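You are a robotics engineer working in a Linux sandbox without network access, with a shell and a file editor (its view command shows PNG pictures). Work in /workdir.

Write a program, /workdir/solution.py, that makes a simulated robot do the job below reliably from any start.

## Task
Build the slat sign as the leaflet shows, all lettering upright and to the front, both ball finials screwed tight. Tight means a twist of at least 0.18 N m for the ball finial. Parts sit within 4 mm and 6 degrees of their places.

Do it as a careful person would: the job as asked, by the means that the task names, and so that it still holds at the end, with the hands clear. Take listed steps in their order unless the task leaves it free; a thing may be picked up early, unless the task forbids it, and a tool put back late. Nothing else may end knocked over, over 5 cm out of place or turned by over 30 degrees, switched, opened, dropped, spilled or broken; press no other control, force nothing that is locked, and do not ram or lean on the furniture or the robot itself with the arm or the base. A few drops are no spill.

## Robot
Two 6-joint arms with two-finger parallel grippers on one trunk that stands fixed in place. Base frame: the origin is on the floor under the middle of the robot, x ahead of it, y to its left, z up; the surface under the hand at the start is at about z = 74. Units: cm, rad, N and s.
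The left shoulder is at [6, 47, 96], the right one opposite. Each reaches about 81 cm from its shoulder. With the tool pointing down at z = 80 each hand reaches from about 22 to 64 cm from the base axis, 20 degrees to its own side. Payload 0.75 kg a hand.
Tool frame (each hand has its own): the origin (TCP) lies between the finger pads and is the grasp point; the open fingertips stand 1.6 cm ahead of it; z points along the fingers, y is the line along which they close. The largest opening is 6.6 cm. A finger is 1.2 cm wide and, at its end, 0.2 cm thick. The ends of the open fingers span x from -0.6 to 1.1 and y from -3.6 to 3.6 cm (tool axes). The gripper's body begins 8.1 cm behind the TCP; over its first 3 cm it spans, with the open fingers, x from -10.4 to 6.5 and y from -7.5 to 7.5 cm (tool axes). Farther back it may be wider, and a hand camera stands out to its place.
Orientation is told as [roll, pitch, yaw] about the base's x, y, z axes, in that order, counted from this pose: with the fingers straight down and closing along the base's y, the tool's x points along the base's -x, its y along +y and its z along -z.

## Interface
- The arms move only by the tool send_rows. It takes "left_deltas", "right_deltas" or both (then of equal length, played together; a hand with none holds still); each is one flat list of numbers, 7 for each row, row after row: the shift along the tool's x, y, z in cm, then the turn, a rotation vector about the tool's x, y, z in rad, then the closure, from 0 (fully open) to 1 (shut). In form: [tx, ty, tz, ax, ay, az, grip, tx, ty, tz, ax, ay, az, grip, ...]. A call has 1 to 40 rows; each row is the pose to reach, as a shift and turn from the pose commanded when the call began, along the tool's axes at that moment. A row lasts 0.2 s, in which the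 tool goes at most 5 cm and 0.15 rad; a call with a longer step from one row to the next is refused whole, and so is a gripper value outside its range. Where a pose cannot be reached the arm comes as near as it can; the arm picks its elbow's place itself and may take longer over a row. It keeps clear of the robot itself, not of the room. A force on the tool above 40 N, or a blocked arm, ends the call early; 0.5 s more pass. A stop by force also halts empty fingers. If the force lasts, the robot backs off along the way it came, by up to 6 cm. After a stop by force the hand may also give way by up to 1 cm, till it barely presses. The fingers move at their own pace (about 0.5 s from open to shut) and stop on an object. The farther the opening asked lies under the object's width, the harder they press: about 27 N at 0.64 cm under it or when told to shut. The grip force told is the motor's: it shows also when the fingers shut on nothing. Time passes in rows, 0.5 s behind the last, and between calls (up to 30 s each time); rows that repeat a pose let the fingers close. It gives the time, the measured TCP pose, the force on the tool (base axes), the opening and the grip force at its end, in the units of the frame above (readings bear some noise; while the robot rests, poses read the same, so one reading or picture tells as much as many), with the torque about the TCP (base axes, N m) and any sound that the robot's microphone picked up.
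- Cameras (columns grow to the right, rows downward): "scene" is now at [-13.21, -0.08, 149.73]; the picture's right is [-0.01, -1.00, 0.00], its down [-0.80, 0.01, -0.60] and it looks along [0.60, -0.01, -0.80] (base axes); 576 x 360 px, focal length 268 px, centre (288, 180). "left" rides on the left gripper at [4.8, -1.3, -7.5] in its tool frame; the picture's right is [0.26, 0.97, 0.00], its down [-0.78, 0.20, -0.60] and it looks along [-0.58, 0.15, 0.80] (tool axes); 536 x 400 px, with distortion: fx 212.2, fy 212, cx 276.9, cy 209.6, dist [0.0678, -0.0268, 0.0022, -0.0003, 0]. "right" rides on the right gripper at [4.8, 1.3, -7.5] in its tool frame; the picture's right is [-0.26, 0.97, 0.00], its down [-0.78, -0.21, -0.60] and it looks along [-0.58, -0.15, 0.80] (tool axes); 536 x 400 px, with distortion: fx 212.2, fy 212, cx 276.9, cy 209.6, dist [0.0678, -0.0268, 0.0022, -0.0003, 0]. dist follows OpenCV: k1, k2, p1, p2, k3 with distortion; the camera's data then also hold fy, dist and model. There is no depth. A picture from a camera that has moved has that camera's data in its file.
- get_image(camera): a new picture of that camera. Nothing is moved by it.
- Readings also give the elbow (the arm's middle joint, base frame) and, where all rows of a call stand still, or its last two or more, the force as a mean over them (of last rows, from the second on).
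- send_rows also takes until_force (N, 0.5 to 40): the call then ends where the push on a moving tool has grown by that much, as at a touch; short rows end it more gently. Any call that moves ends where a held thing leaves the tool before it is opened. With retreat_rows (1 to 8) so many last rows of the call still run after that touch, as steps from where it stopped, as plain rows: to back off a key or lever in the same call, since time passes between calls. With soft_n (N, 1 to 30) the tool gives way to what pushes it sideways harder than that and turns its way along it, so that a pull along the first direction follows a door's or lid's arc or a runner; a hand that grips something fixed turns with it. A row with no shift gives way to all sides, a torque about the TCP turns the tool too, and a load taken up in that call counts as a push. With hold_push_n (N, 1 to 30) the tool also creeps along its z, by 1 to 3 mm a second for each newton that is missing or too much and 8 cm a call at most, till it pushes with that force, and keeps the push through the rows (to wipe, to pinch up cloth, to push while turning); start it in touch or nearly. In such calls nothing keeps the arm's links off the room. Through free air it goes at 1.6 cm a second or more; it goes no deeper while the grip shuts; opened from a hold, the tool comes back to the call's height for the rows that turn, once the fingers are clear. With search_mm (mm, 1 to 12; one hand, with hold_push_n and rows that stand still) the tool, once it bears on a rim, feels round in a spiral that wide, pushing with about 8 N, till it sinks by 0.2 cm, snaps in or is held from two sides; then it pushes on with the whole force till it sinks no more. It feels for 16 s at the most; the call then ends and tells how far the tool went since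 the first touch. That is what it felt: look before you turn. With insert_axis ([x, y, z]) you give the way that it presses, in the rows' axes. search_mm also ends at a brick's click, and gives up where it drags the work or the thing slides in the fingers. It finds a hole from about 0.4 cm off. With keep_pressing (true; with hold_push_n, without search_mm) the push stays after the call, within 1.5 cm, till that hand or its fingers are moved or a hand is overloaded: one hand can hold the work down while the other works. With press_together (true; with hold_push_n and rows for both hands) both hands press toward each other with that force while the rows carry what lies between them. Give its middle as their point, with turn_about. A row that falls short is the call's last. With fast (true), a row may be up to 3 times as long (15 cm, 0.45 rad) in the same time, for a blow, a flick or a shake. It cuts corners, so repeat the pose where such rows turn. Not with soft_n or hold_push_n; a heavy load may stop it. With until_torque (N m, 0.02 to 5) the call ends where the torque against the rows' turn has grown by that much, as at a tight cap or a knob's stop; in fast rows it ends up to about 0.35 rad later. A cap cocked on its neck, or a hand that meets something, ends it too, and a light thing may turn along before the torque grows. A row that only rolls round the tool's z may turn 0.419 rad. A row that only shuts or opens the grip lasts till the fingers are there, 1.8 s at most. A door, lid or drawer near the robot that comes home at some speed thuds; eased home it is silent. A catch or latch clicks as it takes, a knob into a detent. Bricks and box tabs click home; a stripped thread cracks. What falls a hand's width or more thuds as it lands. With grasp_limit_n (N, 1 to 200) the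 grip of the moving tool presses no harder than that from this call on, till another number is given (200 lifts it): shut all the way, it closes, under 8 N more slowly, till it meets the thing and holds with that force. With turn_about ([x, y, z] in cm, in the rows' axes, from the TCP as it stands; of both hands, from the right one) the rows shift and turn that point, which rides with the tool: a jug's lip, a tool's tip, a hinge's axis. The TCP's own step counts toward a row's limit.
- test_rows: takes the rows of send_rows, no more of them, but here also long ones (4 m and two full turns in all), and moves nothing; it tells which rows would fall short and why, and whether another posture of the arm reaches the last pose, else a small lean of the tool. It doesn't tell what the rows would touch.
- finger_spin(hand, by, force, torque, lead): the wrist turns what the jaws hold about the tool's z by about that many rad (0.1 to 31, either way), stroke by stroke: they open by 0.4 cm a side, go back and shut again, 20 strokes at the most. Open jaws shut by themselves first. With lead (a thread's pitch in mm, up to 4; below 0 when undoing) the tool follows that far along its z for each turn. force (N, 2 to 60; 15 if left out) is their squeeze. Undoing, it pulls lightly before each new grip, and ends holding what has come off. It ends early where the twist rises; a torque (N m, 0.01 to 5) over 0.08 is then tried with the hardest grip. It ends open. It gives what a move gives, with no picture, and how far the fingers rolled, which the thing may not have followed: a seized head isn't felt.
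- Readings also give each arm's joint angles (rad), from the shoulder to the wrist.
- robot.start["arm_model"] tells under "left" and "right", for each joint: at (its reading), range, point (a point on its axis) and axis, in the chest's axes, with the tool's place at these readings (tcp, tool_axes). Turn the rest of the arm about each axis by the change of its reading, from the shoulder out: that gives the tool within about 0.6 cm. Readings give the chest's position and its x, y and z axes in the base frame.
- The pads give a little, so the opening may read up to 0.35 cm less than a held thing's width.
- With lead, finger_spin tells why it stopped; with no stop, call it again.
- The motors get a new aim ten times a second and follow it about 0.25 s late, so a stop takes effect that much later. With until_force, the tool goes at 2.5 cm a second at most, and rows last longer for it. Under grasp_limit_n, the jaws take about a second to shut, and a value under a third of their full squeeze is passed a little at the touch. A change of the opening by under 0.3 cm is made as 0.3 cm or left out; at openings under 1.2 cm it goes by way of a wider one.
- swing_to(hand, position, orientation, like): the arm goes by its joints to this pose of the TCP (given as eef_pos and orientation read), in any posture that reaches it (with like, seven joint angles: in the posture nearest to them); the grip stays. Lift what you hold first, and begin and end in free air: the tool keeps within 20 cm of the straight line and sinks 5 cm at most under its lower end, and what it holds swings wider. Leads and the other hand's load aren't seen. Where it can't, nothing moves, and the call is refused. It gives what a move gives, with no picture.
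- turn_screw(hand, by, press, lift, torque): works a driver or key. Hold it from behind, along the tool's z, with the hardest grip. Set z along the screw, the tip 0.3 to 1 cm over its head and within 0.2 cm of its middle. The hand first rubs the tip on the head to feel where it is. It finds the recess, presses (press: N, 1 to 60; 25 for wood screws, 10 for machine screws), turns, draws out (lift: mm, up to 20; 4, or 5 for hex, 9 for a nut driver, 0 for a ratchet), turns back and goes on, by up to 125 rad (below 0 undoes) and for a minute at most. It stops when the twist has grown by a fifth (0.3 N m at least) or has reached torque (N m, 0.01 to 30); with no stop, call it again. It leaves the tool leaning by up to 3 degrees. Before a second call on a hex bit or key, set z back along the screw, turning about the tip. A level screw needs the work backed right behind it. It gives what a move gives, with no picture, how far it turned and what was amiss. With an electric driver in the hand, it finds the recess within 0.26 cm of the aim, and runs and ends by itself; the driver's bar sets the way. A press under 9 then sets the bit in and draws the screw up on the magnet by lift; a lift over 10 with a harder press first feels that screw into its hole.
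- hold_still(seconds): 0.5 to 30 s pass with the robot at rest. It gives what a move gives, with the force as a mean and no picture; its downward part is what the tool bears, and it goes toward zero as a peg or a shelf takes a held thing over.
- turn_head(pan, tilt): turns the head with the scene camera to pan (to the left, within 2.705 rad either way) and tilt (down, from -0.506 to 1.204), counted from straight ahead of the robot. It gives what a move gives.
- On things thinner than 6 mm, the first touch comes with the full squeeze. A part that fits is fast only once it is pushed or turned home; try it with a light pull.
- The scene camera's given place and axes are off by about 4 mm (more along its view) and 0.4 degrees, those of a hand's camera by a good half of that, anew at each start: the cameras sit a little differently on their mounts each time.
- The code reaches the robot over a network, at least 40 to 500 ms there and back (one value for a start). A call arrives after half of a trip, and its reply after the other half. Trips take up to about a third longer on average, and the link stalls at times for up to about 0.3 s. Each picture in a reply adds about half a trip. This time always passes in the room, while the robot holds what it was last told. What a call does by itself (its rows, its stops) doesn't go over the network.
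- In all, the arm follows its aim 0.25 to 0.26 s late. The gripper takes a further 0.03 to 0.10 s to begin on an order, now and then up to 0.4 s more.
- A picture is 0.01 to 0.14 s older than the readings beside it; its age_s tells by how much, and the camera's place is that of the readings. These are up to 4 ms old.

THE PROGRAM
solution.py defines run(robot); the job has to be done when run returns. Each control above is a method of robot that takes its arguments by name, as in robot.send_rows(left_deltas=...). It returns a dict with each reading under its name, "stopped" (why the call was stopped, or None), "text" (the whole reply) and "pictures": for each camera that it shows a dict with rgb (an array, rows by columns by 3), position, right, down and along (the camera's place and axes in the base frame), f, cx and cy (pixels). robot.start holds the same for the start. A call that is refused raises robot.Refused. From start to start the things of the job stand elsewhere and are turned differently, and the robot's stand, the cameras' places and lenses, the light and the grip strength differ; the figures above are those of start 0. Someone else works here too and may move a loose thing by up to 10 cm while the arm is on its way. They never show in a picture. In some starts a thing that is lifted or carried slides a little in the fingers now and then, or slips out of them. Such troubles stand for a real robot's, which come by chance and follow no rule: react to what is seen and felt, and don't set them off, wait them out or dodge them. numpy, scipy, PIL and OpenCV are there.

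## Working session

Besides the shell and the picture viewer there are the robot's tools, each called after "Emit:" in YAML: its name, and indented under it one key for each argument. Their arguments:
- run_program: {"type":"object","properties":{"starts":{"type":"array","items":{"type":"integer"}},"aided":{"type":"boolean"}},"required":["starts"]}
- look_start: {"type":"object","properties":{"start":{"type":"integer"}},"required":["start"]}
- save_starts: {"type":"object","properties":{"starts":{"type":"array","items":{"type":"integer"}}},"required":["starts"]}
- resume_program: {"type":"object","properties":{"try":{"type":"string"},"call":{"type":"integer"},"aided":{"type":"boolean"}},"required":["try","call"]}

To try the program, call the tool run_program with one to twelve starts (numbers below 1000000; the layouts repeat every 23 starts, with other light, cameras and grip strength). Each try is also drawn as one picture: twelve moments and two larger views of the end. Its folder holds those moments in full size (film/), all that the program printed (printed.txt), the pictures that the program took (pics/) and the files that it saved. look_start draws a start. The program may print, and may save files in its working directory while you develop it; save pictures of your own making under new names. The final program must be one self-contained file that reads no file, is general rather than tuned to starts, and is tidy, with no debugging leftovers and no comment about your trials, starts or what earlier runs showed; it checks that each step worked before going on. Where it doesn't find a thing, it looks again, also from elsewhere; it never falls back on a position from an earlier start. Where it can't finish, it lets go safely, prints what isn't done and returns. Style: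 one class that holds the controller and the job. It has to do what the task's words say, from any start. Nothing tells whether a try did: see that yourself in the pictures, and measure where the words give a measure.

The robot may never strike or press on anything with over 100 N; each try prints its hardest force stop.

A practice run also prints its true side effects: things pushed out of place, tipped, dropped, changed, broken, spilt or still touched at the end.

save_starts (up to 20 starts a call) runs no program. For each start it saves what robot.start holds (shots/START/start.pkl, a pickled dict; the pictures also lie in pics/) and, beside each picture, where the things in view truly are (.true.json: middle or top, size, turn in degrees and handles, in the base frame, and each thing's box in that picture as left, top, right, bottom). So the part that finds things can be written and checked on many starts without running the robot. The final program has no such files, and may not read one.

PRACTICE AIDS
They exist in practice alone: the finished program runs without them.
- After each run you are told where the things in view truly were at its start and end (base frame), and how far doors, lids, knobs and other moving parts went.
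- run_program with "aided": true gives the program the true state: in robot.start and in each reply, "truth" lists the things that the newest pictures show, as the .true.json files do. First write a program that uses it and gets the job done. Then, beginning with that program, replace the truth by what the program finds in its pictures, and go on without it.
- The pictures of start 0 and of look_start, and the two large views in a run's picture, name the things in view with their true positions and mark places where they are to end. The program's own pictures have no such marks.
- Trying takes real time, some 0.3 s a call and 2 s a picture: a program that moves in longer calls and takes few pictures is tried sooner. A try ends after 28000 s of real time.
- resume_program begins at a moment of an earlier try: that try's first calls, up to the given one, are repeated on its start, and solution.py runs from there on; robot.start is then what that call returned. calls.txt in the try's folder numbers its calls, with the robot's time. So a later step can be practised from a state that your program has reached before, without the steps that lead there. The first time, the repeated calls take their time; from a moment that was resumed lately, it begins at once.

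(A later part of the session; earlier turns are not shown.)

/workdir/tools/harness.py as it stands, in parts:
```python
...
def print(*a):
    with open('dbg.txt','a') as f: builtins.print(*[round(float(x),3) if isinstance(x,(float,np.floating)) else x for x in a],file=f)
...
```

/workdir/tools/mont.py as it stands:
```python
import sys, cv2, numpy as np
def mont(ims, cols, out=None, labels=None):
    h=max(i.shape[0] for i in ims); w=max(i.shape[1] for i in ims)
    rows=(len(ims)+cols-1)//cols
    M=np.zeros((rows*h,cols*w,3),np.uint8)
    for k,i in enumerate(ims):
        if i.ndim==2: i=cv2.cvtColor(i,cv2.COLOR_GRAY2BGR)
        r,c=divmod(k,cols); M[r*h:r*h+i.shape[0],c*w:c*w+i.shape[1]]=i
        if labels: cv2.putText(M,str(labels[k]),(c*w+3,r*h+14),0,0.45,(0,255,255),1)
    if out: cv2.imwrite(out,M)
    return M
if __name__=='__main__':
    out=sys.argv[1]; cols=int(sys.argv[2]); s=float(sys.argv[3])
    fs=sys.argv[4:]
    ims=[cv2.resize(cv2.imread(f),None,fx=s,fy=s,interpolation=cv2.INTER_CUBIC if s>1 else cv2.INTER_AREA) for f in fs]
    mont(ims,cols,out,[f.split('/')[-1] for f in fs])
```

```bash
cd /workdir && cat src/55_find* src/57_handle* src/60_haul*
```

```text
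    # ------------------------------------------------------------------------- finding things

    def lookouts(self, arm):
        """Takes an arm's camera to a few places high over the work, and yields its views."""
        for x, y, z, heading, lean in LOOKOUTS:
            tool = shift(x, y * arm.side, z) @ leaning(heading * arm.side * DEG, lean * DEG)
            if self.travel(arm, self.posture(arm, tool)):
                yield self.picture(arm)
        self.park(arm)

    def survey(self):
        """Finds the kit from the head, then learns each arm's errors from what its camera sees."""
        for arm in self.arms:
            self.observe(arm.view, arm.fingers)
        for arm in self.arms:
            self.anchor(arm, (24, 52 * arm.side, 107))
        self.read(self.robot.turn_head(pan=0, tilt=0.85))
        view = self.picture()
        things = [self.spacer_rack, self.slat_rack, self.foot, self.post_rack, self.star_rack,
                  self.leaflet, self.rail, *self.finials]
        for thing in things:
            self.find(view, thing)
        self.read_labels(view)
        for arm in self.arms:
            for view in self.lookouts(arm):
                seen = self.observe(view, [n for n in self.parts if among(n, self.things())])
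                for thing in things:
                    if seen and not thing.known:
                        self.find(view, thing)
                self.read_labels(view)
        missing = [thing.name for thing in things if not thing.known]
        require(not missing, f"the {', '.join(missing)} could not be found")
        self.surroundings.shape = surroundings_shape(self.slat_rack.world[1, 3] + 11)

    def read_labels(self, view):
        if self.foot.known:
            self.read_label(view)
        for rack, parts, colours in ((self.slat_rack, self.slats, SLATS),
                                     (self.star_rack, self.stars, STARS)):
            if rack.known and len(parts[0].colour) > 1:
                self.name_colours(view, parts, colours)

    def views_round(self, place):
        """Yields views of the table round a place: from the nearer hand, the head and the other hand."""
        for arm in sorted(self.arms, key=lambda arm: length(arm.hand.world[:3, 3] - place)):
            self.park(arm.other)
            heading, lean, spin, distance = grid(np.arange(0, 360, 30) * DEG, [0, 0.25, 0.5],
                                                 np.arange(4) * np.pi / 2, [24, 30])
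            eyes = pose(place) @ leaning(heading, lean, spin) @ shift(z=-distance) @ turn(Y, 20 * DEG)
            postures = self.posture(arm, eyes @ pose(-arm.lens[:3, 3]))
            costs = 8 * lean + 0.1 * distance + length(postures - arm.q)
            if any(self.travel(arm, postures[i]) for i in self.choose(arm, postures[:, None], costs, 2, 3)):
                self.grip(arm, OPEN)
                yield self.picture(arm)
            self.park(arm)
            yield self.picture()

    def seek(self, part):
        """Searches for a part that is not where it was: first round that place, and then all over."""
        thing = lineage(part)[-1]
        if not any(self.find(view, thing, 12) for view in self.views_round(thing.world[:3, 3])):
            views = itertools.chain([self.picture()], *map(self.lookouts, self.arms))
            require(any(self.find(view, thing) for view in views), f"the {thing.name} is lost")
        print('sought', thing.name, xyt(thing.world)) #D

    def sees(self, arm, part):
        """Looks at a part and its neighbours with a hand's camera; tells whether it is in its place."""
        near = [other for other in self.parts if other.parent is part.parent is not None]
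        if not among(part, self.look(arm, near or [part])):
            return False
        spots = [point for point, _, weight in part.probes if weight > 0]
        tints = self.tints_at(self.view, part, spots) if part.colour else None
        return tints is None or likeness(tints, part.colour[0]).mean() > 0.3

    # ------------------------------------------------------------------------ taking the parts

    def hover(self, arm, tool, distance):
        """Goes to about this far behind a tool pose."""
        inward = unit((arm.base.world - tool)[:3, 3] * (1, 1, 0))
        draw, rise = grid([0, 2, 4, 7], [0, 3, -2])
        tools = pose(np.outer(draw, inward) + np.outer(rise, Z)) @ tool @ shift(z=-distance)
        postures = self.posture(arm, tools)
        return any(self.travel(arm, postures[i]) for i in self.choose(
            arm, postures[:, None], draw + np.abs(rise), 0.3, count=2, ignore=[self.surroundings]))

    def come_near(self, arm, part, tool, opening):
        """Nears a part in two stages, and looks at each; tells whether the part is still there."""
        self.park(arm.other)
        self.grip(arm, opening or OPEN)
        self.loosen(lineage(part)[-1], [0.15, 0.15, 0, 0, 0, 0.01])
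        for distance in (11, 4.5):
            require(self.hover(arm, tool(), distance), f"there is no way to the {part.name}")
            if not self.sees(arm, part):
                print('#', self.robot.n(), 'NOT SEEN', part.name, distance, self.shares) #D
                self.seek(part)
                return False
            print('#', self.robot.n(), 'near', part.name, distance, self.shares) #D
        if not opening:
            self.grip(arm, 0)
        return True

    def plan(self, parts, seats, costs, rise):
        """The best (arm, part, hold, seat) to take one of these parts and lower it to one of these seats."""
        options = {}
        for arm, part in itertools.product(self.arms, parts):
            holds = part.holds
            room = {"width": holds.opening, "ignore": [self.surroundings, *arm.other.body]}
            ways = part.world @ np.concatenate([holds.taken, shift(z=holds.lift) @ holds.taken[:, 2:]], 1)
            takes = self.choose(arm, self.posture(arm, ways), holds.costs, enough=0.3, count=200, **room)
            if takes:
                seat, hold = grid(np.arange(len(seats)), list(takes))
                ways = seats[seat, None] @ holds.held[hold]
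                rises = shift(z=np.outer((rise + 0 * costs)[seat], [0.15, 0.4, 0.7, 1]))
                paths = self.posture(arm, np.concatenate([ways, rises @ ways[:, 2:]], 1))
                totals = costs[seat] + np.tile(list(takes.values()), len(seats))
                for i, cost in self.choose(arm, paths, totals, enough=0.6, **room).items():
                    options[cost] = arm, part, hold[i], seat[i]
        require(options, f"no hand can take the {parts[0].name} to its place")
        self.cost = min(options) #D
        return options[min(options)]

    def close_on(self, arm, part, hold):
        """Goes the last bit to a part and grips it; tells whether the fingers met its width."""
        _, before, grasp = part.world @ part.holds.taken[hold]
        self.settle(arm, arm.hand, before, [TIP], 0.1)
        short = self.slide(arm, apply(grasp, TIP) - apply(arm.hand.world, TIP), apply(arm.hand.world, TIP))
        if length(short) > 0.15:
            short = self.slide(arm, short, apply(arm.hand.world, TIP))
        self.grip(arm, 0, grasp_limit_n=200)
        print('take', part.name, arm.name, 'short', short, 'width', arm.width, self.reply[arm.name + '_grasp_force']) #D
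        if abs(arm.width + 0.15 - part.holds.widths[hold]) < 0.4:
            return True
        self.let_go(arm, part, hold)
        return False

    def take(self, arm, part, hold):
        """Grips a part and lifts it; tells whether it is in the hand."""
        holds = part.holds
        if not self.come_near(arm, part, lambda: part.world @ holds.taken[hold, 2], holds.opening):
            return False
        if not self.close_on(arm, part, hold):
            return False
        off = twist(inv(holds.held[hold, 2] @ pose(TIP)) @ inv(part.world) @ arm.hand.world @ pose(TIP))
        self.put(arm.grasp, pose(TIP), SLIP, arm.hand)
        self.put(part, inv(holds.held[hold, 2] @ pose(TIP) @ untwist(off * (1, 0, 1, 0, 1, 0))), 0,
                 arm.grasp)
        arm.held = part
        self.slide(arm, holds.lift * Z, pace=0.8)
        self.look(arm, [part])
        print('#', self.robot.n(), 'held', arm.width, twist(arm.grasp.rest), self.shares) #D
        return True

    def let_go(self, arm, part, hold):
        """Opens the fingers and draws them off a part."""
        arm.held = None
        self.grip(arm, part.holds.opening)
        way = part.world @ part.holds.held[hold]
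        self.slide(arm, (way[0] - way[2])[:3, 3], pace=1)

    def set_aside(self, part, arms):
        """Stands a part on the table out of the foot's way, where one of these arms reaches it well.

        If no hand can take it all the way, it goes in stages.
        """
        x, y, yaw = grid(np.arange(24, 50, 2.0), np.arange(-44, 42, 2.0), np.arange(12) * np.pi / 6)
        for _ in range(6):
            seats = np.concatenate([upright(x, y, TABLE, yaw), [part.world]])
            others = self.things(but=[self.table, part, *self.left.body, *self.right.body])
            points = apply(seats, part.shape.balls[:, :3])
            spans = np.min([length((seats - arm.base.world)[:, :2, 3]) for arm in arms], 0)
            flaws = (np.maximum(22 - np.abs(points[..., 1] - SITE[1]).min(1), 0)
                     + np.maximum(points[..., 0].max(1) - 46, 0) + np.maximum(spans - 50, 0))
            room = gaps(points, others).min(1)
            better = (room > 3.2) & (flaws < flaws[-1] - 2)
            if not better.any():
                return
            costs = 5 * flaws + 0.2 * spans * (flaws > 0) - room.clip(max=6)
            arm, _, hold, seat = self.plan([part], seats[better], costs[better], 3)
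            if self.take(arm, part, hold):
                self.set_down(arm, part, hold, seats[better][seat])

    def set_down(self, arm, part, hold, place):
        goal = self.posture(arm, shift(z=3) @ place @ inv(part.world) @ arm.hand.world)
        require(self.travel(arm, goal), f"there is no way to set the {part.name} down")
        self.settle(arm, part, shift(z=1) @ place, [0 * Z], 0.4)
        self.slide(arm, (TABLE - 0.1 - part.world[2, 3]) * Z, free=False)
        self.lay(part, part.world, 0.2)
        self.let_go(arm, part, hold)
        if not self.sees(arm, part):
            self.seek(part)
        print('set', part.name, xyt(place), xyt(part.world)) #D

    def clear_way(self):
        """Sets the rail aside, and each finial on the side of the arm that is to screw it on."""
        self.finials.sort(key=lambda part: -part.world[1, 3])
        self.set_aside(self.rail, self.arms)
        self.set_aside(self.finials[1], [self.right])
        self.set_aside(self.finials[0], [self.left])

    # ----------------------------------------------------------------------- hauling the foot

    def chart(self):
        """Works out what it costs to haul the foot to a good site, from each place and by each hole."""
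        counts = 35, 33, 49
        places = CHART_CORNER + CHART_CELL * np.stack(grid(*map(np.arange, counts)), 1)
        frames = upright(*places.T[:2], TABLE, places[:, 2])
        others = self.things(but=[self.table, self.foot, *self.left.body, *self.right.body])
        floor = np.stack(grid(np.arange(0, 90, 0.5), np.arange(-45, 45, 0.5), TABLE + 1.3), 1)
        free = np.minimum(gaps(floor, others), gaps(floor - Z, others)).reshape(180, 180)
        rim = np.stack(grid(np.linspace(-11.5, 11.5, 13), np.linspace(-4.25, 4.25, 5), 0), 1)
        rim = rim[(np.abs(rim[:, 0]) > 11) | (np.abs(rim[:, 1]) > 4)]
        room = map_coordinates(free, (2 * apply(frames, rim) + 90 * Y).T[:2], order=1, mode="nearest")
        crowding = 4 * np.maximum(2 - room.min(0).reshape(counts), 0) ** 2
        holes = apply(frames, np.outer([-1, 1], POST_X * X))
        spans = np.min([length((holes - arm.base.world[:3, 3])[..., :2]).T for arm in self.arms], 0)
        tolls = 1 + crowding + 0.3 * np.maximum(spans - 64, 0).reshape(2, *counts) ** 2
        values = [np.minimum(unrest(places).reshape(counts) + crowding, 500)] * 2
        for k in [0, 1] * 45:
            ends, risks = hauled(places[:, None], 2 * k - 1, HAULS[:12])
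            onward = (charted(tolls[k] + values[k], ends) + risks).min(1).reshape(counts)
            values[k] = np.minimum(values[k], onward)
            values[1 - k] = np.minimum(values[1 - k], values[k] + tolls[k] + 4)
        return SimpleNamespace(crowding=crowding, tolls=tolls, values=values)

    def next_haul(self, chart, pinned, slack):
        """The hole to draw next and the places that the foot is to pass, or None if it may stay."""
        start = np.r_[self.foot.world[:2, 3], yaw_of(self.foot.world)][None]
        steps = np.stack(grid(HAULS[:-1], HAULS, HAULS))
        least, best = (unrest(start) + charted(chart.crowding, start))[0] - slack, None
        for k, hole in enumerate((-1, 1)):
            places, costs = [start], (hole != pinned) * (charted(chart.tolls[k], start) + 4)
            for step in steps:
                ends, risks = hauled(places[-1], hole, step)
                costs = costs + (charted(chart.tolls[k], ends) + risks - 0.3) * np.abs(step) / 3
                places.append(ends)
            costs += np.minimum(charted(chart.values[k], ends),
                                unrest(ends) + charted(chart.crowding, ends))
            costs += 0.3 * np.abs(np.diff(steps, axis=0)).sum(0) / 3
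            if costs.min() < least:
                x, y, yaw = np.array([at[costs.argmin()] for at in places[1:3]]).T
                least, best = costs.min(), (hole, upright(x, y, TABLE, yaw))
        return best

    def pin(self, arm, foot, hole, spin):
        """The tool's poses with its shut fingertips in a hole of the foot, from corner to corner."""
        tips = (foot @ shift(hole * POST_X, 0, FOOT_HEIGHT - 0.55))[..., :3, 3]
        out = (tips - arm.base.world[:3, 3]) * (1, 1, 0)
        lean = np.arcsin(np.clip((length(out) - 56) / 22, 0, 0.8))
        return (pose(tips, rot(np.cross(unit(out), Z) * lean[..., None]))
                @ leaning(yaw_of(foot) + spin, 0) @ pose(0.15 * X - TIP))

    def hook(self, hole, way):
        """Sets shut fingertips into a hole of the foot; returns the arm and its spin if they are in."""
        foot, spins, options = self.foot, (np.arange(4) + 0.5) * np.pi / 2, {}
        for arm in self.arms:
            tools = self.pin(arm, np.array([foot.world, *way]), hole, spins[:, None])
            paths = self.posture(arm, shift(z=1.2) @ tools)
            costs = 8 * paths[:, -1, 1] + np.abs(paths[:, -1, 5])
            for i, cost in self.choose(arm, paths, costs, enough=0.3, width=0, ignore=[
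                    foot, *arm.other.body]).items():
                options[cost] = arm, spins[i]
        require(options, "no hand reaches the foot")
        arm, spin = options[min(options)]
        if not self.come_near(arm, foot, lambda: self.pin(arm, foot.world, hole, spin), 0):
            return None
        goal = self.pin(arm, foot.world, hole, spin)
        self.settle(arm, arm.hand, shift(z=1) @ goal, [TIP], 0.08)
        self.slide(arm, -Z, free=False)
        self.press(arm, -PIN_PRESS * Z)
        if self.look(arm, [foot]) and self.is_hooked(arm, hole):
            return arm, spin
        return self.unhook(arm)

    def is_hooked(self, arm, hole):
        tip = apply(inv(self.foot.world) @ arm.hand.world, TIP) - (hole * POST_X, 0, FOOT_HEIGHT)
        return length(tip[:2]) < 0.8 and tip[2] < -0.05

    def unhook(self, arm):
        self.press(arm, 0 * Z)
        self.slide(arm, 3 * Z, pace=1)

    def haul_foot(self):
        """The foot is too wide to grip. It is drawn to the site by its holes, one at a time."""
        foot, chart, hooked, pinned, friction = self.foot, self.chart(), None, 0, 10.0
        for count in range(45):
            hole, way = self.next_haul(chart, pinned if hooked else 0, 2 + 0.3 * count) or (0, None)
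            if hooked:
                arm, spin = hooked
                path = hole == pinned and self.posture(arm, self.pin(arm, way, hole, spin))
                if hole != pinned or not self.choose(arm, path[None], 0, ignore=[foot]):
                    hooked = self.unhook(arm)
            if not hole:
                return
            if not hooked:
                hooked, pinned = self.hook(hole, way), hole
                continue
            start, goal = apply(np.array([foot.world, way[-1]]), [hole * POST_X * X])[:, 0]
            self.follow(arm, path, 0.7, friction * unit(goal - start) - PIN_PRESS * Z)
            step = (apply(arm.hand.world, TIP) - start) * (1, 1, 0)
            friction = np.clip(friction + 3 * (goal - start - step) @ unit(goal - start), 3, 20)
            place = np.r_[foot.world[:2, 3], yaw_of(foot.world)]
            for _ in range(4):
                place, _ = hauled(place, hole, (step[0] + 1j * step[1]) / 4)
            self.lay(foot, upright(*place[:2], TABLE, place[2]), 0.7)
            print('haul', hole, arm.name, goal - start, step, friction, xyt(foot.world)) #D
            if not (self.look(arm, [foot]) and self.is_hooked(arm, hole)):
                hooked = self.unhook(arm)
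                self.seek(foot)
            print('   ', xyt(foot.world), apply(inv(self.foot.world) @ arm.hand.world, TIP), self.reply[arm.name + '_ft_force']) #D
        raise RuntimeError("the foot did not get to the site")
```

```bash
cd /workdir && cat src/70_job*; cat tools/harness.py tools/build.py tools/lib.py tmp/full.py tmp/p3.py
```

```text
    # ---------------------------------------------------------------------- fitting the parts

    def vantage(self, arm, part, supports, points):
        """The posture in which an arm's camera best shows how these points of a part lie to its supports."""
        places = apply(part.world, points)
        aim, heading, lean, spin, distance = grid(
            np.arange(len(places) + 1), np.arange(0, 360, 20) * DEG, np.arange(40, 90, 15) * DEG,
            np.arange(4) * np.pi / 2, [14, 18, 23])
        sights = pose(np.r_[places, [places.mean(0)]][aim]) @ leaning(heading, lean, spin)
        eyes = sights @ shift(z=-distance)
        postures = self.posture(arm, eyes @ turn(Y, 12 * DEG) @ pose(-arm.lens[:3, 3]))
        costs = (0.1 * distance + 0.5 * np.abs(postures[:, [3, 5]]).sum(1) + 3 * self.random.random(len(aim))
                 + np.maximum(10 - gaps(eyes[:, :3, 3], [part, *supports]), 0))
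        options = list(self.choose(arm, postures[:, None], costs, need=1.2, enough=2, count=30))
        require(options, f"no camera gets a view of the {part.name}")
        nearest = [min(supports, key=lambda node: gaps(place, [node])) for place in places]
        misses = np.concatenate([np.c_[np.eye(3), np.cross(place, np.eye(3))][:2]
                                 @ (self.motion(part) - self.motion(support))
                                 for place, support in zip(places, nearest)])
        q, cov, nodes, doubts = arm.q, self.cov.copy(), [part, *supports], []
        for node in (arm.hand, arm.other.hand):
            self.loosen(node, WOBBLE)
        for arm.q in postures[options]:
            self.refresh()
            marks = marks_of(arm.view, nodes, self.blockers())
            rows = np.zeros((0, len(cov)))
            if len(marks.owner):
                motions = np.array([self.motion(node) for node in nodes]) - self.motion(arm.camera)
                rows = np.einsum("nk,nka,nam->nm", marks.normals, trace(arm.view, marks)[1],
                                 motions[marks.owner], optimize=True)
                rows *= np.sqrt(marks.trust)[:, None]
            across = misses @ self.cov @ rows.T
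            doubts.append(np.trace(misses @ self.cov @ misses.T - across @ np.linalg.solve(
                np.eye(len(rows)) + rows @ self.cov @ rows.T, across.T)))
        arm.q, self.cov = q, cov
        self.refresh()
        print('vantage', np.sqrt(np.sort(doubts)[[0, len(doubts) // 2]] / len(places)) * 10, [v[options[np.argmin(doubts)]] for v in (aim, heading / DEG, lean / DEG, spin / DEG, distance)]) #D
        return postures[options[np.argmin(doubts)]]

    def misses(self, part, joint, frame):
        """How far the points of a part that count lie from their places at a frame, in its axes."""
        return apply(inv(frame) @ part.world, joint.points) - joint.points

    def watch(self, arm, part, joint):
        """Looks at a part and its supports; tells whether they show as expected."""
        for post in self.posts:
            if among(post, joint.supports):
                self.loosen(post, [0, 0, 0, 0.002, 0.002, 0])
        seen = self.look(arm, [part, *joint.supports])
        print('#', self.robot.n(), 'seen', len(seen), self.misses(part, joint, joint.seat() @ joint.way).round(2).tolist(), self.doubt(part, joint.supports[0])[:3] * 10, self.shares) #D
        return among(part, seen) and len(seen) > 1

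    def enter(self, arm, part, joint):
        """Lines a part up over its entry while the other hand's camera watches, and starts it in."""
        def entry():
            return joint.seat() @ shift(z=joint.depth) @ joint.way

        def over():
            return entry() @ shift(z=joint.over) @ flip @ joint.tilt @ flip

        flip = turn(Z, [0, np.pi])
        goals = self.posture(arm, shift(z=1.2) @ over() @ inv(part.world) @ arm.hand.world)
        flip, goal = flip[goals[:, 2].argmax()], goals[goals[:, 2].argmax()]
        require(self.travel(arm, goal), f"there is no way to the place of the {part.name}")
        self.loosen(arm.grasp, SLIP)
        self.loosen(self.foot, [0.15, 0.15, 0, 0, 0, 0.01])
        self.watch(arm, part, joint)
        self.grip(arm.other, OPEN)
        for attempt in range(10):
            if attempt % 2 == 0:
                self.travel(arm.other, self.vantage(arm.other, part, joint.supports, joint.points))
            self.watch(arm.other, part, joint)
            for _ in range(4):
                self.settle(arm, part, over(), joint.points, 0.7 * joint.play, 0.015)
                self.watch(arm.other, part, joint)
                if length(self.misses(part, joint, over())[:, :2]).max() < joint.play:
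                    break
            for point in joint.path:
                middle = apply(part.world, joint.points).mean(0)
                goal = apply(entry() @ flip @ pose(point) @ joint.tilt @ flip, joint.points).mean(0)
                self.slide(arm, goal - middle, middle, 0.25, free=False)
                print('   path', goal - apply(part.world, joint.points).mean(0), self.reply[arm.name + '_ft_force']) #D
            self.loosen(arm.grasp, SLIP)
            seen = self.watch(arm.other, part, joint)
            depths = -self.misses(part, joint, entry())[:, 2]
            print('in', attempt, depths) #D
            if seen and depths.min() > min(0.4, 0.4 * joint.depth):
                return True
            self.slide(arm, (joint.over + 0.3 + max(depths.max(), 0) - joint.path[-1][2] * 0.3) * Z, free=False)
        return False

    def mount(self, parts, joint):
        """Takes one of these parts and sets it in its place."""
        drops = joint.ways[:, 2, 3]
        for _ in range(5):
            arm, part, hold, k = self.plan(parts, joint.seat() @ joint.ways, 3 * drops,
                                           joint.depth + joint.over + 2 - drops)
            print('plan', part.name, arm.name, hold, twist(part.holds.held[hold, 2] @ pose(TIP)), joint.ways[k, 2, 3], self.cost) #D
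            if self.take(arm, part, hold):
                joint.way = pose(axes=joint.ways[k, :3, :3])
                require(self.enter(arm, part, joint), f"the {part.name} does not go in")
                self.finish(arm, part, hold, joint, drops[k])
                return part
        raise RuntimeError(f"the {parts[0].name} could not be taken")

    def finish(self, arm, part, hold, joint, drop):
        goal = joint.seat() @ joint.way @ shift(z=drop)
        if joint.over > STUD:
            self.park(arm.other)
            self.steer(arm, shift(z=0.4) @ goal @ inv(part.world) @ arm.hand.world)
        middle = apply(part.world, joint.points).mean(0)
        step = apply(goal, joint.points).mean(0) - middle
        self.slide(arm, step * Z, middle, 0.3, free=False)
        print('down', self.reply[arm.name + '_ft_force'], self.misses(part, joint, goal).round(2).tolist()) #D
        if joint.push:
            self.press(arm, -joint.push * Z, middle)
            print('push', self.reply[arm.name + '_ft_force'], self.misses(part, joint, goal).round(2).tolist()) #D
            self.press(arm, -2 * Z, middle)
        self.put(part, inv(joint.parent.world) @ joint.seat() @ joint.way, joint.sigma, joint.parent)
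        self.let_go(arm, part, hold)
        self.travel(arm, self.vantage(arm, part, joint.supports, joint.points))
        self.watch(arm, part, joint)
        print('after', twist(inv(joint.seat() @ joint.way) @ part.world) * np.repeat([1, 1 / DEG], 3)) #D

    def steady(self, arm, post):
        """Grips a post of the sign from outside; returns the hold."""
        holds = post.holds
        for _ in range(3):
            best = self.choose(arm, self.posture(arm, post.world @ holds.held), holds.costs,
                               width=holds.opening)
            require(best, "no hand can hold the sign")
            hold, = best
            self.grip(arm, holds.opening)
            if (self.hover(arm, post.world @ holds.held[hold, 2], 5)
                    and self.look(arm, [post, self.foot]) and self.close_on(arm, post, hold)):
                return hold
        raise RuntimeError("the sign could not be held")

    def regrip(self, arm, finial):
        """Rolls the open fingers back, and shuts them round the axis of a finial on its stud."""
        def miss():
            return apply(finial.world, BALL) - arm.hand.world[:3, 3]

        self.grip(arm, 5.2)
        if length(miss()[:2]) > 0.6 and miss()[2] > -2:
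            self.slide(arm, 3 * Z)
        self.roll(arm, arm.side * arm.q[5] - STROKE / 2)
        self.loosen(self.foot, [0.05, 0.05, 0, 0, 0, 0.004])
        self.loosen(finial.parent, [0, 0, 0, 0.003, 0.003, 0])
        self.loosen(finial, [0.02, 0.02, 0.1, 0.003, 0.003, 0])
        if not among(finial, self.look(arm, [finial, finial.parent, self.rail])):
            return False
        for _ in range(4):
            if length(miss() * (1, 1, 0.5)) > 0.12:
                self.slide(arm, miss())
        self.grip(arm, 0)
        print('#', self.robot.n(), 'regrip', miss(), arm.width, finial.rest[2, 3] - POST_HEIGHT - RAIL_HEIGHT, self.shares) #D
        return arm.width > 2.2

    def stroke(self, arm, torques):
        """Rolls the wrist on till its range ends, the twist is ample or the grip slips.

        It returns the greatest twist. Most of the torques read so far are the wrist's own friction.
        """
        twists, peak, left = [0.0], 0.0, STROKE
        while left > 0.2 and peak < AMPLE_TWIST:
            if twists[-1] < 0.06:
                step, start = 0.3, arm.hand.world[:3, 3]
            else:
                step = 0.07
            done, left = self.roll(arm, step), left - step
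            torques.append(-arm.hand.world[:3, 2] @ self.reply[arm.name + "_torque"])
            twists.append(torques[-1] - np.median(torques))
            peak = max(peak, np.mean(twists[-2:]))
            if not done or twists[-1] < peak - 0.12 or length(arm.hand.world[:3, 3] - start) > 0.25:
                break
        print('   stroke', peak, np.median(torques), arm.q[5], np.array(twists[1:]) if peak > 0.07 else '', arm.hand.world[:3, 3] - start) #D
        return peak

    def screw(self, finial):
        """Turns a finial tight stroke by stroke, while the other hand keeps the sign from turning along."""
        far, = (post for post in self.posts if post is not finial.parent)
        arm = min(self.arms, key=lambda arm: length((arm.base.world - finial.world)[:3, 3]))
        self.park(arm.other)
        goal = self.posture(arm, finial.world @ pose(BALL + 4 * Z, DOWN))
        require(self.travel(arm, np.r_[goal[:5], arm.side * STROKE / 2]), "no hand reaches the finial from above")
        hold = self.steady(arm.other, far)
        torques, peaks = [], [0.0]
        while len(peaks) < 20 and max(peaks) < AMPLE_TWIST and (np.array(peaks) > 0.15).sum() < 3:
            peaks.append(self.stroke(arm, torques) if self.regrip(arm, finial) else 0.0)
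        self.grip(arm, 5.2)
        self.slide(arm, 4 * Z, pace=1)
        self.let_go(arm.other, far, hold)
        require(max(peaks) > TIGHT + 0.01, "a finial is not tight")

    def gate(self, height):
        """The frame midway between the two posts, at this height over the foot."""
        left, right = sorted((apply(post.world, height * Z) for post in self.posts),
                             key=lambda point: point @ self.foot.world[:3, 0])
        return upright(*(left + right) / 2, np.arctan2(*(right - left)[1::-1]))

    def steps(self):
        """The leaflet's steps, each as the parts that will do and the joint that takes one of them."""
        def joint(parent, seat, depth, points, play, sigma, **extra):
            return SimpleNamespace(**{
                "parent": parent, "seat": seat, "depth": depth, "points": np.array(points, float),
                "play": play, "sigma": sigma, "supports": [parent], "ways": np.eye(4)[None], "push": 0,
                "over": 0.4, "tilt": np.eye(4), "path": [-Z], **extra})

        foot, rail, flips = self.foot, self.rail, turn(Z, [0, np.pi])
        for x, yaw in ((-POST_X, 0), (POST_X, np.pi)):
            yield self.posts, joint(
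                foot, lambda: foot.world @ upright(x, 0, FOOT_HEIGHT, yaw), TENON, [-TENON * Z], 0.06,
                [0.03, 0.03, 0.05, 0.01, 0.01, 0.02], push=12)
        level, drops = 0.0, shift(z=np.arange(0.2, 10, 0.7))
        for slat in self.slats:
            for parts, height, ways in ((self.spacers, SPACER_HEIGHT, np.concatenate(drops[:, None] @ flips)),
                                        ([slat], SLAT_HEIGHT, drops)):
                yield parts, joint(
                    foot, lambda: self.gate(POST_HEIGHT) @ shift(z=level - POST_HEIGHT), POST_HEIGHT - level,
                    [-8.4 * X, 8.4 * X], 0.12, [0.1, 0.1, 0.2, 0.015, 0.015, 0.004], supports=self.posts,
                    ways=ways, over=STUD + 0.4, tilt=shift(8.4) @ turn(Y, 4 * DEG) @ shift(-8.4),
                    path=[(0, 0, 0.8), (-0.33, 0, -0.4), (0.25, 0, -0.7), (0.2, 0, -2.1)])
                level += height
        yield [rail], joint(foot, lambda: self.gate(POST_HEIGHT), STUD, [-POST_X * X, POST_X * X], 0.08,
                            [0.1, 0.1, 0.1, 0.01, 0.005, 0.008], supports=self.posts, ways=flips, push=8)
        for post in self.posts:
            yield self.finials, joint(
                post, lambda: post.world @ shift(z=POST_HEIGHT + STUD - 0.3), 0.3, [0 * Z], 0.06,
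                [0.05, 0.05, 0.2, 0.01, 0.01, 0], supports=[post, rail], over=0.3, path=[-0.55 * Z],
                ways=turn(Z, np.arange(8) * np.pi / 4))
        for star, x in zip(self.stars, (-STAR_PITCH, 0, STAR_PITCH)):
            yield [star], joint(
                rail, lambda: self.front(rail) @ shift(x, 0, RAIL_HEIGHT), 1.1, [-1.1 * Z], 0.05,
                [0.03, 0.03, 0.1, 0.02, 0.02, 0.04], over=0.25, path=[-0.85 * Z], push=10)

    def front(self, part):
        """The frame of a part that is the same both ways round, turned to face as the foot does."""
        return part.world @ turn(Z, np.pi * (part.world[:3, 0] @ self.foot.world[:3, 0] < 0))

    def assemble(self):
        for k, (parts, joint) in enumerate(self.steps()):
            if k < len(self.built): continue #D
            part = self.mount([part for part in parts if not among(part, self.built)], joint)
            if among(part, self.finials):
                save(self, f'on{len(self.built)}') #D
                self.screw(part)
            self.built.append(part)
            save(self, f'{len(self.built)}') #D

    def work(self):
        self.survey()
        save(self, 'survey') #D
        self.clear_way()
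        save(self, 'clear') #D
        self.haul_foot()
        save(self, 'haul') #D
        print('foot', xyt(self.foot.world)) #D
        self.assemble()
        for arm in self.arms:
            self.park(arm)


def run(robot):
    SignBuilder(robot).work()
import pickle, time, traceback, os, glob
np.set_printoptions(precision=2, suppress=True, linewidth=200)
import builtins
def print(*a):
    with open('dbg.txt','a') as f: builtins.print(*[round(float(x),3) if isinstance(x,(float,np.floating)) else x for x in a],file=f)
class Recorder:
    def __init__(s, robot):
        s.robot=robot; s.start=robot.start; s.Refused=robot.Refused; s.log=[('start',{},robot.start)]; s.truth={}; s.base=0
    def __getattr__(s, name):
        f=getattr(s.robot,name)
        def call(**kw):
            try: r=f(**kw)
            except s.Refused as e:
                s.log.append((name,kw,'REFUSED '+str(e))); print('#',s.n(),name,'REFUSED',e); raise
            c=dict(r)
            if r.get('pictures'): c['pictures']={k:{**p,'rgb':cv2.imencode('.png',np.asarray(p['rgb']))[1]} for k,p in r['pictures'].items()}
            s.log.append((name,kw,c))
            if r.get('truth'): s.truth=r['truth']
            if r.get('stopped'): print('#',s.n(),name,'STOPPED',r['stopped'])
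            extra=[l for l in r.get('text','').split('\n') if l and 'allow a turn' not in l and not l.startswith(('clock','left_','right_','chest','head pan','taken','stops so far','stopped in'))]
            if extra: print('#',s.n(),name,' | '.join(extra)[:400])
            return r
        return call
    def n(s): return s.base+len(s.log)-1
def state(b):
    d={k:v for k,v in b.__dict__.items() if k not in('robot','view','reply') and not callable(v)}
    for a in b.arms: a.view.rgb=a.view.image=a.view.oriented=a.view.tints=None
    return d
def save(b,tag):
    pickle.dump((b.robot.n(),state(b)),open(f'cp_{tag}.pkl','wb')); print('== checkpoint',tag,'call',b.robot.n(),'cpu',round(time.process_time()))
def load(robot,run,tag):
    n,d=pickle.load(open(f'/workdir/runs/{run}/cp_{tag}.pkl','rb'))
    b=SignBuilder(SimpleNamespace(start=pickle.load(open('/workdir/shots/0/start.pkl','rb'))))
    views=[a.view for a in b.arms]; fresh=b.nodes; b.__dict__.update(d); b.robot=robot; robot.base=n
    for a,v in zip(b.arms,views):
        if a.view is None: a.view=v; v.camera=a.camera
    for old,new in zip(b.nodes,fresh):
        if old.name=="other kits": old.shape=surroundings_shape(b.slat_rack.world[1,3]+11); continue
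        old.shape=new.shape; old.probes=new.probes
        for k,v in new.__dict__.items():
            if k=='holds' or not hasattr(old,k): setattr(old,k,v)
    return b
def trace_views(b):
    """Saves an overlay of each hand picture after the fit."""
    inner=b.observe
    def observe(view,nodes,search=True):
        out=inner(view,nodes,search); s=2
        im=cv2.resize(view.rgb[:,:,::-1].astype(np.uint8),None,fx=s,fy=s,interpolation=cv2.INTER_CUBIC)
        nodes=[n for n in nodes if len(n.shape.edges)]
        m=marks_of(view,nodes,b.blockers()) if nodes else None
        if m is not None and len(m.owner):
            for p,o in zip(trace(view,m)[0],m.owner): cv2.circle(im,tuple((((p+.5)*s-.5)*16).astype(int)),6,(255,255,0) if among(nodes[o],out) else (255,0,255),-1,cv2.LINE_AA,4)
        cv2.imwrite(f'v{b.robot.n():04d}.jpg',im,[cv2.IMWRITE_JPEG_QUALITY,88])
        return out
    b.observe=observe
def run(robot):
    r=robot if getattr(robot,'replay',False) is True else Recorder(robot); t0=time.process_time()
    try: main(r)
    except Exception: print(traceback.format_exc()[-1200:]); builtins.print(traceback.format_exc()[-200:])
    finally:
        print('calls',r.n(),'cpu',round(time.process_time()-t0))
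        if r is not robot: pickle.dump(r.log,open('log.pkl','wb'))
def tru(robot,name,k=0):
    t=[t for t in robot.truth if t['name']==name] if robot.truth else []
    return (t[k]['centre'],t[k].get('yaw')) if len(t)>k else None
def xyt(T): return np.r_[T[:3,3],yaw_of(T)/DEG]
def upto(b,n):
    inner=b.steps
    b.steps=lambda: itertools.islice(inner(),n)
    b.assemble()
import sys,glob,re
src=''.join(open(f).read() for f in sorted(glob.glob('/workdir/src/*.py')))
if len(sys.argv)>1: src+='\n\n'+open('/workdir/tools/harness.py').read()+'\n\n'+open(sys.argv[1]).read()
else: src=''.join(l for l in src.splitlines(True) if not l.rstrip().endswith('#D'))
open('/workdir/solution.py','w').write(src)
compile(src,'solution','exec'); print(len(src.splitlines()),'lines')
import sys,pickle,json,glob,time,os; sys.path.insert(0,'/workdir/tools')
from mont import mont
exec(compile(''.join(open(f).read() for f in sorted(glob.glob('/workdir/src/*.py'))),'solution','exec'))
np.set_printoptions(precision=2,suppress=True,linewidth=200)
def survey(s):
    return pickle.load(open(glob.glob(f'/workdir/runs/00[89]_start{s}')[0]+'/log.pkl','rb'))
def truthpose(t): return upright(t['centre'][0],t['centre'][1],t['foot_top_z'][0],t['yaw']*DEG)
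class Replay:
    def __init__(s,start): s.start=start; s.pic=None
    def get_image(s,camera): return {'pictures':{camera:s.pic}}
def overlay(b,v,nodes,s=2,crop=None,flip=False,col=(255,255,0)):
    im=cv2.resize(v.rgb[:,:,::-1].astype(np.uint8),None,fx=s,fy=s,interpolation=cv2.INTER_CUBIC)
    nodes=[n for n in nodes if len(n.shape.edges) and all(l.known for l in lineage(n))]
    m=marks_of(v,nodes,b.blockers())
    if len(m.owner):
        for p in trace(v,m)[0]: cv2.circle(im,tuple((((p+.5)*s-.5)*16).astype(int)),6,col,-1,cv2.LINE_AA,4)
    if crop is not None:
        x0,y0,x1,y1=[int(c*s) for c in crop]; im=im[max(y0,0):y1,max(x0,0):x1]
    return im[::-1,::-1].copy() if flip else im
def wire(b,v,nodes,im,s=1,col=(0,255,0)):
    for n in nodes:
        P=n.shape.points
        for k in range(0,len(P)-7,8):
            B=apply(n.world,P[k:k+8])
            for i,j in [(0,1),(0,2),(0,4),(1,3),(1,5),(2,3),(2,6),(3,7),(4,5),(4,6),(5,7),(6,7)]:
                px,ok=project(v,np.linspace(B[i],B[j],30))
                for a,c,o in zip(px,px[1:],ok&np.roll(ok,-1)):
                    if o: cv2.line(im,tuple((((a+.5)*s-.5)*16).astype(int)),tuple((((c+.5)*s-.5)*16).astype(int)),col,1,cv2.LINE_AA,4)
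    return im
def from_survey(s):
    L=survey(s); st=dict(L[0]['last']); s0=pickle.load(open('/workdir/shots/0/start.pkl','rb'))
    R=Replay(s0); b=SignBuilder(R); b.read(L[0]['last']); R.pic=L[0]['pic']
    return b,b.picture(),L[0]['reply']['truth']

def topview(b,title='',sc=3.0,extra=()):
    im=np.full((int(72*sc),int(104*sc),3),255,np.uint8)
    P=lambda p:np.c_[(50-p[:,1])*sc,(84-p[:,0])*sc].astype(np.int32)
    for sd in(1,-1): cv2.circle(im,tuple(P(np.array([[6,47*sd]]))[0]),int(55*sc),(220,220,220))
    cv2.line(im,*map(tuple,P(np.array([[18.5,60],[18.5,-60]]))),(0,0,0))
    for n in b.things(but=[b.table,b.platform,b.surroundings,*b.left.body,*b.right.body]):
        col={'foot':(0,60,140),'cross rail':(0,160,220),'finial':(255,0,255)}.get(n.name,(120,120,120))
        cv2.polylines(im,[cv2.convexHull(P(apply(n.world,n.shape.points)))],True,col,1,cv2.LINE_AA)
    cv2.line(im,*map(tuple,P(apply(b.foot.world,[[-7,-4.3,0],[7,-4.3,0]]))),(0,0,255),2)
    for T in extra: cv2.polylines(im,[cv2.convexHull(P(apply(T,b.foot.shape.points)))],True,(0,180,0),1,cv2.LINE_AA); cv2.line(im,*map(tuple,P(apply(T,[[-7,-4.3,0],[7,-4.3,0]]))),(0,100,0),1)
    cv2.putText(im,str(title),(2,12),0,.45,(0,0,0)); return im
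def layout(k):
    K=pickle.load(open('/workdir/tmp/layouts.pkl','rb'))[k]
    b=SignBuilder(Replay(pickle.load(open('/workdir/shots/0/start.pkl','rb'))))
    for name,T in K.items():
        n=b.finials[int(name[1])] if name in('f0','f1') else getattr(b,name,None)
        if n is not None and T is not None and np.ndim(T)==2 and T[2,3]>1: b.lay(n,T,.5)
    for a in b.arms: a.q=b.posture(a,pose((24,52*a.side,107),DOWN))
    b.surroundings.shape=surroundings_shape(b.slat_rack.world[1,3]+11); b.refresh(); return b,K["s"]
def tile(ims,c):
    ims=ims+[np.full_like(ims[0],255)]*(-len(ims)%c); return np.vstack([np.hstack(ims[i:i+c]) for i in range(0,len(ims),c)])
def xyt(T): return np.r_[T[:3,3],yaw_of(T)/DEG]
def load(run,tag):
    n,d=pickle.load(open(glob.glob(f'/workdir/runs/{run}*')[0]+f'/cp_{tag}.pkl','rb'))
    b=SignBuilder(Replay(pickle.load(open('/workdir/shots/0/start.pkl','rb')))); views=[a.view for a in b.arms]; b.__dict__.update(d)
    for a,v in zip(b.arms,views): v.camera=a.camera; a.view=v
    return b
import zlib
_B=[None]
def snaps(run): return {s['call']:s for s in pickle.load(open(f'/workdir/snaps/{run}.pkl','rb')) if s['pic']}
def restore(s):
    if _B[0] is None: _B[0]=SignBuilder(Replay(pickle.load(open('/workdir/shots/0/start.pkl','rb'))))
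    b=_B[0]; N=b.nodes; g=lambda i:None if i is None else N[i]
    for n,(name,rest,p,known,col) in zip(N,s['state']): n.name,n.rest,n.parent,n.known,n.colour=name,rest.copy(),g(p),known,col
    k=6*len(s['state']); b.cov=np.frombuffer(zlib.decompress(s['cov'])).reshape(k,k).copy()
    for a,(q,o,w,h,lens) in zip(b.arms,s['arms']): a.q,a.offsets,a.width,a.held,a.lens=q.copy(),o.copy(),w,g(h),lens
    for k,v in s['lists'].items(): setattr(b,k,[N[i] for i in v])
    b.refresh(); p,=s['pic'].values()
    return b,view_of({**p,'rgb':cv2.imdecode(p['rgb'],1)},N[s['cam']]),[N[i] for i in s['nodes']]
def main(robot):
    b=SignBuilder(robot); trace_views(b)
    try: b.work()
    except RuntimeError:
        save(b,'fail')
        for c in ('scene','left','right'): robot.get_image(camera=c)
        raise
    builtins.print('ALL DONE')
exec(open('/workdir/tools/lib.py').read())
import builtins
ks=range(int(sys.argv[1]),23,2); N=int(sys.argv[2]); only=eval(sys.argv[3]) if len(sys.argv)>3 else range(18)
def print(*a): pass
for k in ks:
  for rep in range(N):
    rng=np.random.default_rng(k*100+rep)
    b,s=layout(k)
    for a in b.arms:
        a.offsets=rng.normal(size=6)*np.array([1,.7,.8,3,1.2,3])*DEG; a.base.rest=a.base.rest@pose(rng.normal(size=3)*.4)
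        b.refresh(); a.q=b.posture(a,pose((24,52*a.side,107),DOWN))
    b.refresh(); out=[]
    b.stars[:]=b.stars[::-1]; b.slats[:]=[b.slats[i] for i in (3,0,4,1,2)]
    b.take=lambda arm,part,hold: True
    b.set_down=lambda arm,part,hold,place: b.lay(part,place,.1)
    try: b.clear_way()
    except RuntimeError as e: out.append('CLEAR:'+str(e))
    site=SITE+rng.uniform(-1,1,3)*(2.7,2.2,6*DEG); b.lay(b.foot,upright(*site[:2],TABLE,site[2]),.1)
    for i,(parts,joint) in enumerate(b.steps()):
        parts=[p for p in parts if not among(p,b.built)]; drops=joint.ways[:,2,3]; part=parts[0]; kk=0
        if i in only:
          try:
            arm,part,hold,kk=b.plan(parts,joint.seat()@joint.ways,3*drops,joint.depth+joint.over+2-drops)
            tag=f'{arm.name[0]}{b.cost:.0f}'
            if i<2: tag+=f'(z{[6,8,10,12][hold//88]} s{hold//11%8} l{40+5*(hold%11)})'
            out.append(tag)
          except RuntimeError: out.append('FAIL')
        b.put(part,inv(joint.parent.world)@joint.seat()@pose(axes=joint.ways[kk,:3,:3]),0.01,joint.parent); b.built.append(part); b.refresh()
        if among(part,b.finials) and i in only:
            arm = min(b.arms, key=lambda arm: length((arm.base.world - part.world)[:3, 3]))
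            goal = b.posture(arm, part.world @ pose(BALL + 4 * Z, DOWN)); q=arm.q; arm.q=np.r_[goal[:5], arm.side * STROKE / 2]; b.refresh()
            far,=(p for p in b.posts if p is not part.parent); h=far.holds
            best=b.choose(arm.other,b.posture(arm.other,far.world@h.held),h.costs,width=h.opening)
            out.append(f'[lw{leeway(np.r_[goal[:5],0]):.2f} '+(''.join(f'z{[6,8,10,12][i//88]} s{i//11%8} l{40+5*(i%11)} {c:.0f}' for i,c in best.items()) or 'FAIL')+']'); arm.q=q; b.refresh()
    builtins.print(k,s,(site*(1,1,1/DEG)).round(),*out,flush=True)
```

```bash
cd /workdir && ls runs | tail -20 && ls runs/040_start5 | head -20 && ls runs/040_start5/pics | head -20 && cat tools/d.sh tools/res.sh tools/mont.py tools/replay.py; cat tmp/e8.py
```

```text
035_start0
036_start0
037_start0
038_start1
038_start2
038_start3
038_start4
039_start1
040_start1
040_start11
040_start12
040_start13
040_start14
040_start15
040_start2
040_start5
040_start6
040_start7
040_start8
040_start9
calls.txt
cp_1.pkl
cp_2.pkl
cp_3.pkl
cp_4.pkl
cp_5.pkl
cp_6.pkl
cp_7.pkl
cp_clear.pkl
cp_fail.pkl
cp_haul.pkl
cp_survey.pkl
dbg.txt
film
film.png
log.pkl
pics
printed.txt
solution.py
v0000.jpg
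000_left.json
000_left.png
000_right.json
000_right.png
000_scene.json
000_scene.png
005_scene.json
005_scene.png
008_left.json
008_left.png
010_left.json
010_left.png
013_left.json
013_left.png
018_right.json
018_right.png
020_right.json
020_right.png
023_right.json
023_right.png
#!/bin/bash
# d.sh RUNDIR  -> compact dbg.txt
sed 's/np.float64//g; s/np.int64//g; s/array//g; s/  */ /g; s/\[ /[/g; s/ \]/]/g; s/-0\. /0 /g' /workdir/runs/$1/dbg.txt | cut -c1-${W:-200}
#!/bin/bash
# res.sh RUN TAG "python statements"  -> builds solution.py that resumes from that checkpoint
cd /workdir; d=$(basename $(ls -d runs/$1* | head -1))
printf "def main(robot):\n    b=load(robot,'$d','$2'); trace_views(b)\n    $3\n" > tmp/xr.py
python tools/build.py tmp/xr.py >/dev/null; echo $d $(grep "checkpoint $2 " runs/$d/dbg.txt runs/$d/printed.txt -h)
import sys, cv2, numpy as np
def mont(ims, cols, out=None, labels=None):
    h=max(i.shape[0] for i in ims); w=max(i.shape[1] for i in ims)
    rows=(len(ims)+cols-1)//cols
    M=np.zeros((rows*h,cols*w,3),np.uint8)
    for k,i in enumerate(ims):
        if i.ndim==2: i=cv2.cvtColor(i,cv2.COLOR_GRAY2BGR)
        r,c=divmod(k,cols); M[r*h:r*h+i.shape[0],c*w:c*w+i.shape[1]]=i
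        if labels: cv2.putText(M,str(labels[k]),(c*w+3,r*h+14),0,0.45,(0,255,255),1)
    if out: cv2.imwrite(out,M)
    return M
if __name__=='__main__':
    out=sys.argv[1]; cols=int(sys.argv[2]); s=float(sys.argv[3])
    fs=sys.argv[4:]
    ims=[cv2.resize(cv2.imread(f),None,fx=s,fy=s,interpolation=cv2.INTER_CUBIC if s>1 else cv2.INTER_AREA) for f in fs]
    mont(ims,cols,out,[f.split('/')[-1] for f in fs])
"""replay.py RUN [LAST]: replays a whole-try run offline with its own code, and stores the state before each observe in snaps/RUN.pkl"""
import sys,pickle,os,numpy as np,cv2,zlib,tempfile
run=sys.argv[1]; last=int(sys.argv[2]) if len(sys.argv)>2 else 10**9
d='/workdir/runs/'+run; L=pickle.load(open(d+'/log.pkl','rb')); G={}
os.chdir(tempfile.mkdtemp()); exec(compile(open(d+'/solution.py').read(),'sol','exec'),G)
G['save']=lambda *a:None
class End(Exception): pass
class R:
    replay=True; start=L[0][2]; Refused=RuntimeError; k=0; skips=0; truth={}
    def n(s): return s.k
    def __getattr__(s,name):
        def call(**kw):
            s.k+=1
            if s.k>=len(L) or s.k>last: raise End
            while name=='get_image' and L[s.k][0]=='send_rows': b.read(L[s.k][2]); s.k+=1; s.skips+=1
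            if name=='send_rows' and L[s.k][0]=='get_image': s.k-=1; s.skips+=1; return b.reply
            n,k,r=L[s.k]
            if name=='get_image' and kw['camera']!=k['camera']: print('diverged cam',s.k); raise End
            if n!=name: print('diverged',s.k,n,name); raise End
            r=dict(r)
            if r.get('pictures'): r['pictures']={c:{**p,'rgb':cv2.imdecode(p['rgb'],1)} for c,p in r['pictures'].items()}
            return r
        return call
r=R(); tag=sys.argv[3] if len(sys.argv)>3 else None
b=G['load'](r,run,tag) if tag else G['SignBuilder'](r)
if tag: r.k=r.base; b.reply=L[r.k][2]
S=[]; inner=b.observe
ix=lambda n: None if n is None else [m is n for m in b.nodes].index(True)
def observe(view,nodes,search=True):
    if search and r.k:
        S.append(dict(call=r.k,pic=L[r.k][2]['pictures'] if L[r.k][0]=='get_image' else None,cam=ix(view.camera),nodes=[ix(n) for n in nodes],
          state=[(n.name,n.rest.copy(),ix(n.parent),n.known,n.colour) for n in b.nodes],cov=zlib.compress(b.cov.tobytes(),1),
          arms=[(a.q.copy(),a.offsets.copy(),a.width,ix(a.held),a.lens) for a in b.arms],lists={k:[ix(n) for n in getattr(b,k)] for k in('slats','stars','finials','built')}))
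    return inner(view,nodes,search)
b.observe=observe
try:
    if not tag: b.work()
    if tag=='clear': b.haul_foot()
    b.assemble()
except (End,RuntimeError) as e: print('end',r.k,repr(e))
pickle.dump(S,open(f'/workdir/snaps/{run}.pkl','wb')); print(run,len(S),'skips',r.skips)
exec(open('/workdir/tools/lib.py').read())
import builtins
def test(run,calls=None,ims=None):
    S=snaps(run); t=time.process_time(); n=0
    for c in S:
        if calls and c not in calls: continue
        b,v,N=restore(S[c]); n+=1
        globals()['print']=lambda *a: builtins.print(run[4:],c,[n.name[:4] for n in N],*[' '.join(map(str,x)) if isinstance(x,list) else x for x in a[1:]])
        b.observe(v,N)
        if ims is not None: ims.append(overlay(b,v,N,1.5))
    builtins.print(run,n,'%.1f s each'%((time.process_time()-t)/n))
if __name__=='__main__':
    I=[]
    test('040_start1',[254,256,260,262,267,269,275,284,312],I); test('040_start8',[173,175,178,187],I); test('040_start2',[149,153,158,180],I)
    mont([I[k] for k in (2,3,4,5,7,8,11,14,16)],3,'tmp/m.png')
```

```bash
cd /workdir && python - <<'E'
import cv2,sys
sys.path.insert(0,'tools')
from mont import mont
ims=[]
for s in (5,12):
    im=cv2.imread(f'runs/040_start{s}/pics/005_scene.png'); ims.append(cv2.resize(im[20:260,100:476],None,fx=2,fy=2,interpolation=cv2.INTER_CUBIC))
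for s in (5,12):
    import glob
    f=sorted(glob.glob(f'runs/040_start{s}/v00*_*.jpg')+glob.glob(f'runs/040_start{s}/v00*.jpg'))
    print(f[:12])
    ims.append(cv2.resize(cv2.imread(f[2]),(752,561)))
mont(ims,2,'tmp/m.png')
E
```

```text
['runs/040_start5/v0000.jpg', 'runs/040_start5/v0004.jpg', 'runs/040_start5/v0006.jpg', 'runs/040_start5/v0008.jpg', 'runs/040_start5/v0010.jpg', 'runs/040_start5/v0013.jpg', 'runs/040_start5/v0015.jpg', 'runs/040_start5/v0017.jpg', 'runs/040_start5/v0022.jpg', 'runs/040_start5/v0024.jpg', 'runs/040_start5/v0031.jpg', 'runs/040_start5/v0037.jpg']
['runs/040_start12/v0000.jpg', 'runs/040_start12/v0004.jpg', 'runs/040_start12/v0006.jpg', 'runs/040_start12/v0008.jpg', 'runs/040_start12/v0010.jpg', 'runs/040_start12/v0013.jpg', 'runs/040_start12/v0015.jpg', 'runs/040_start12/v0017.jpg', 'runs/040_start12/v0022.jpg', 'runs/040_start12/v0024.jpg', 'runs/040_start12/v0032.jpg', 'runs/040_start12/v0038.jpg']
```

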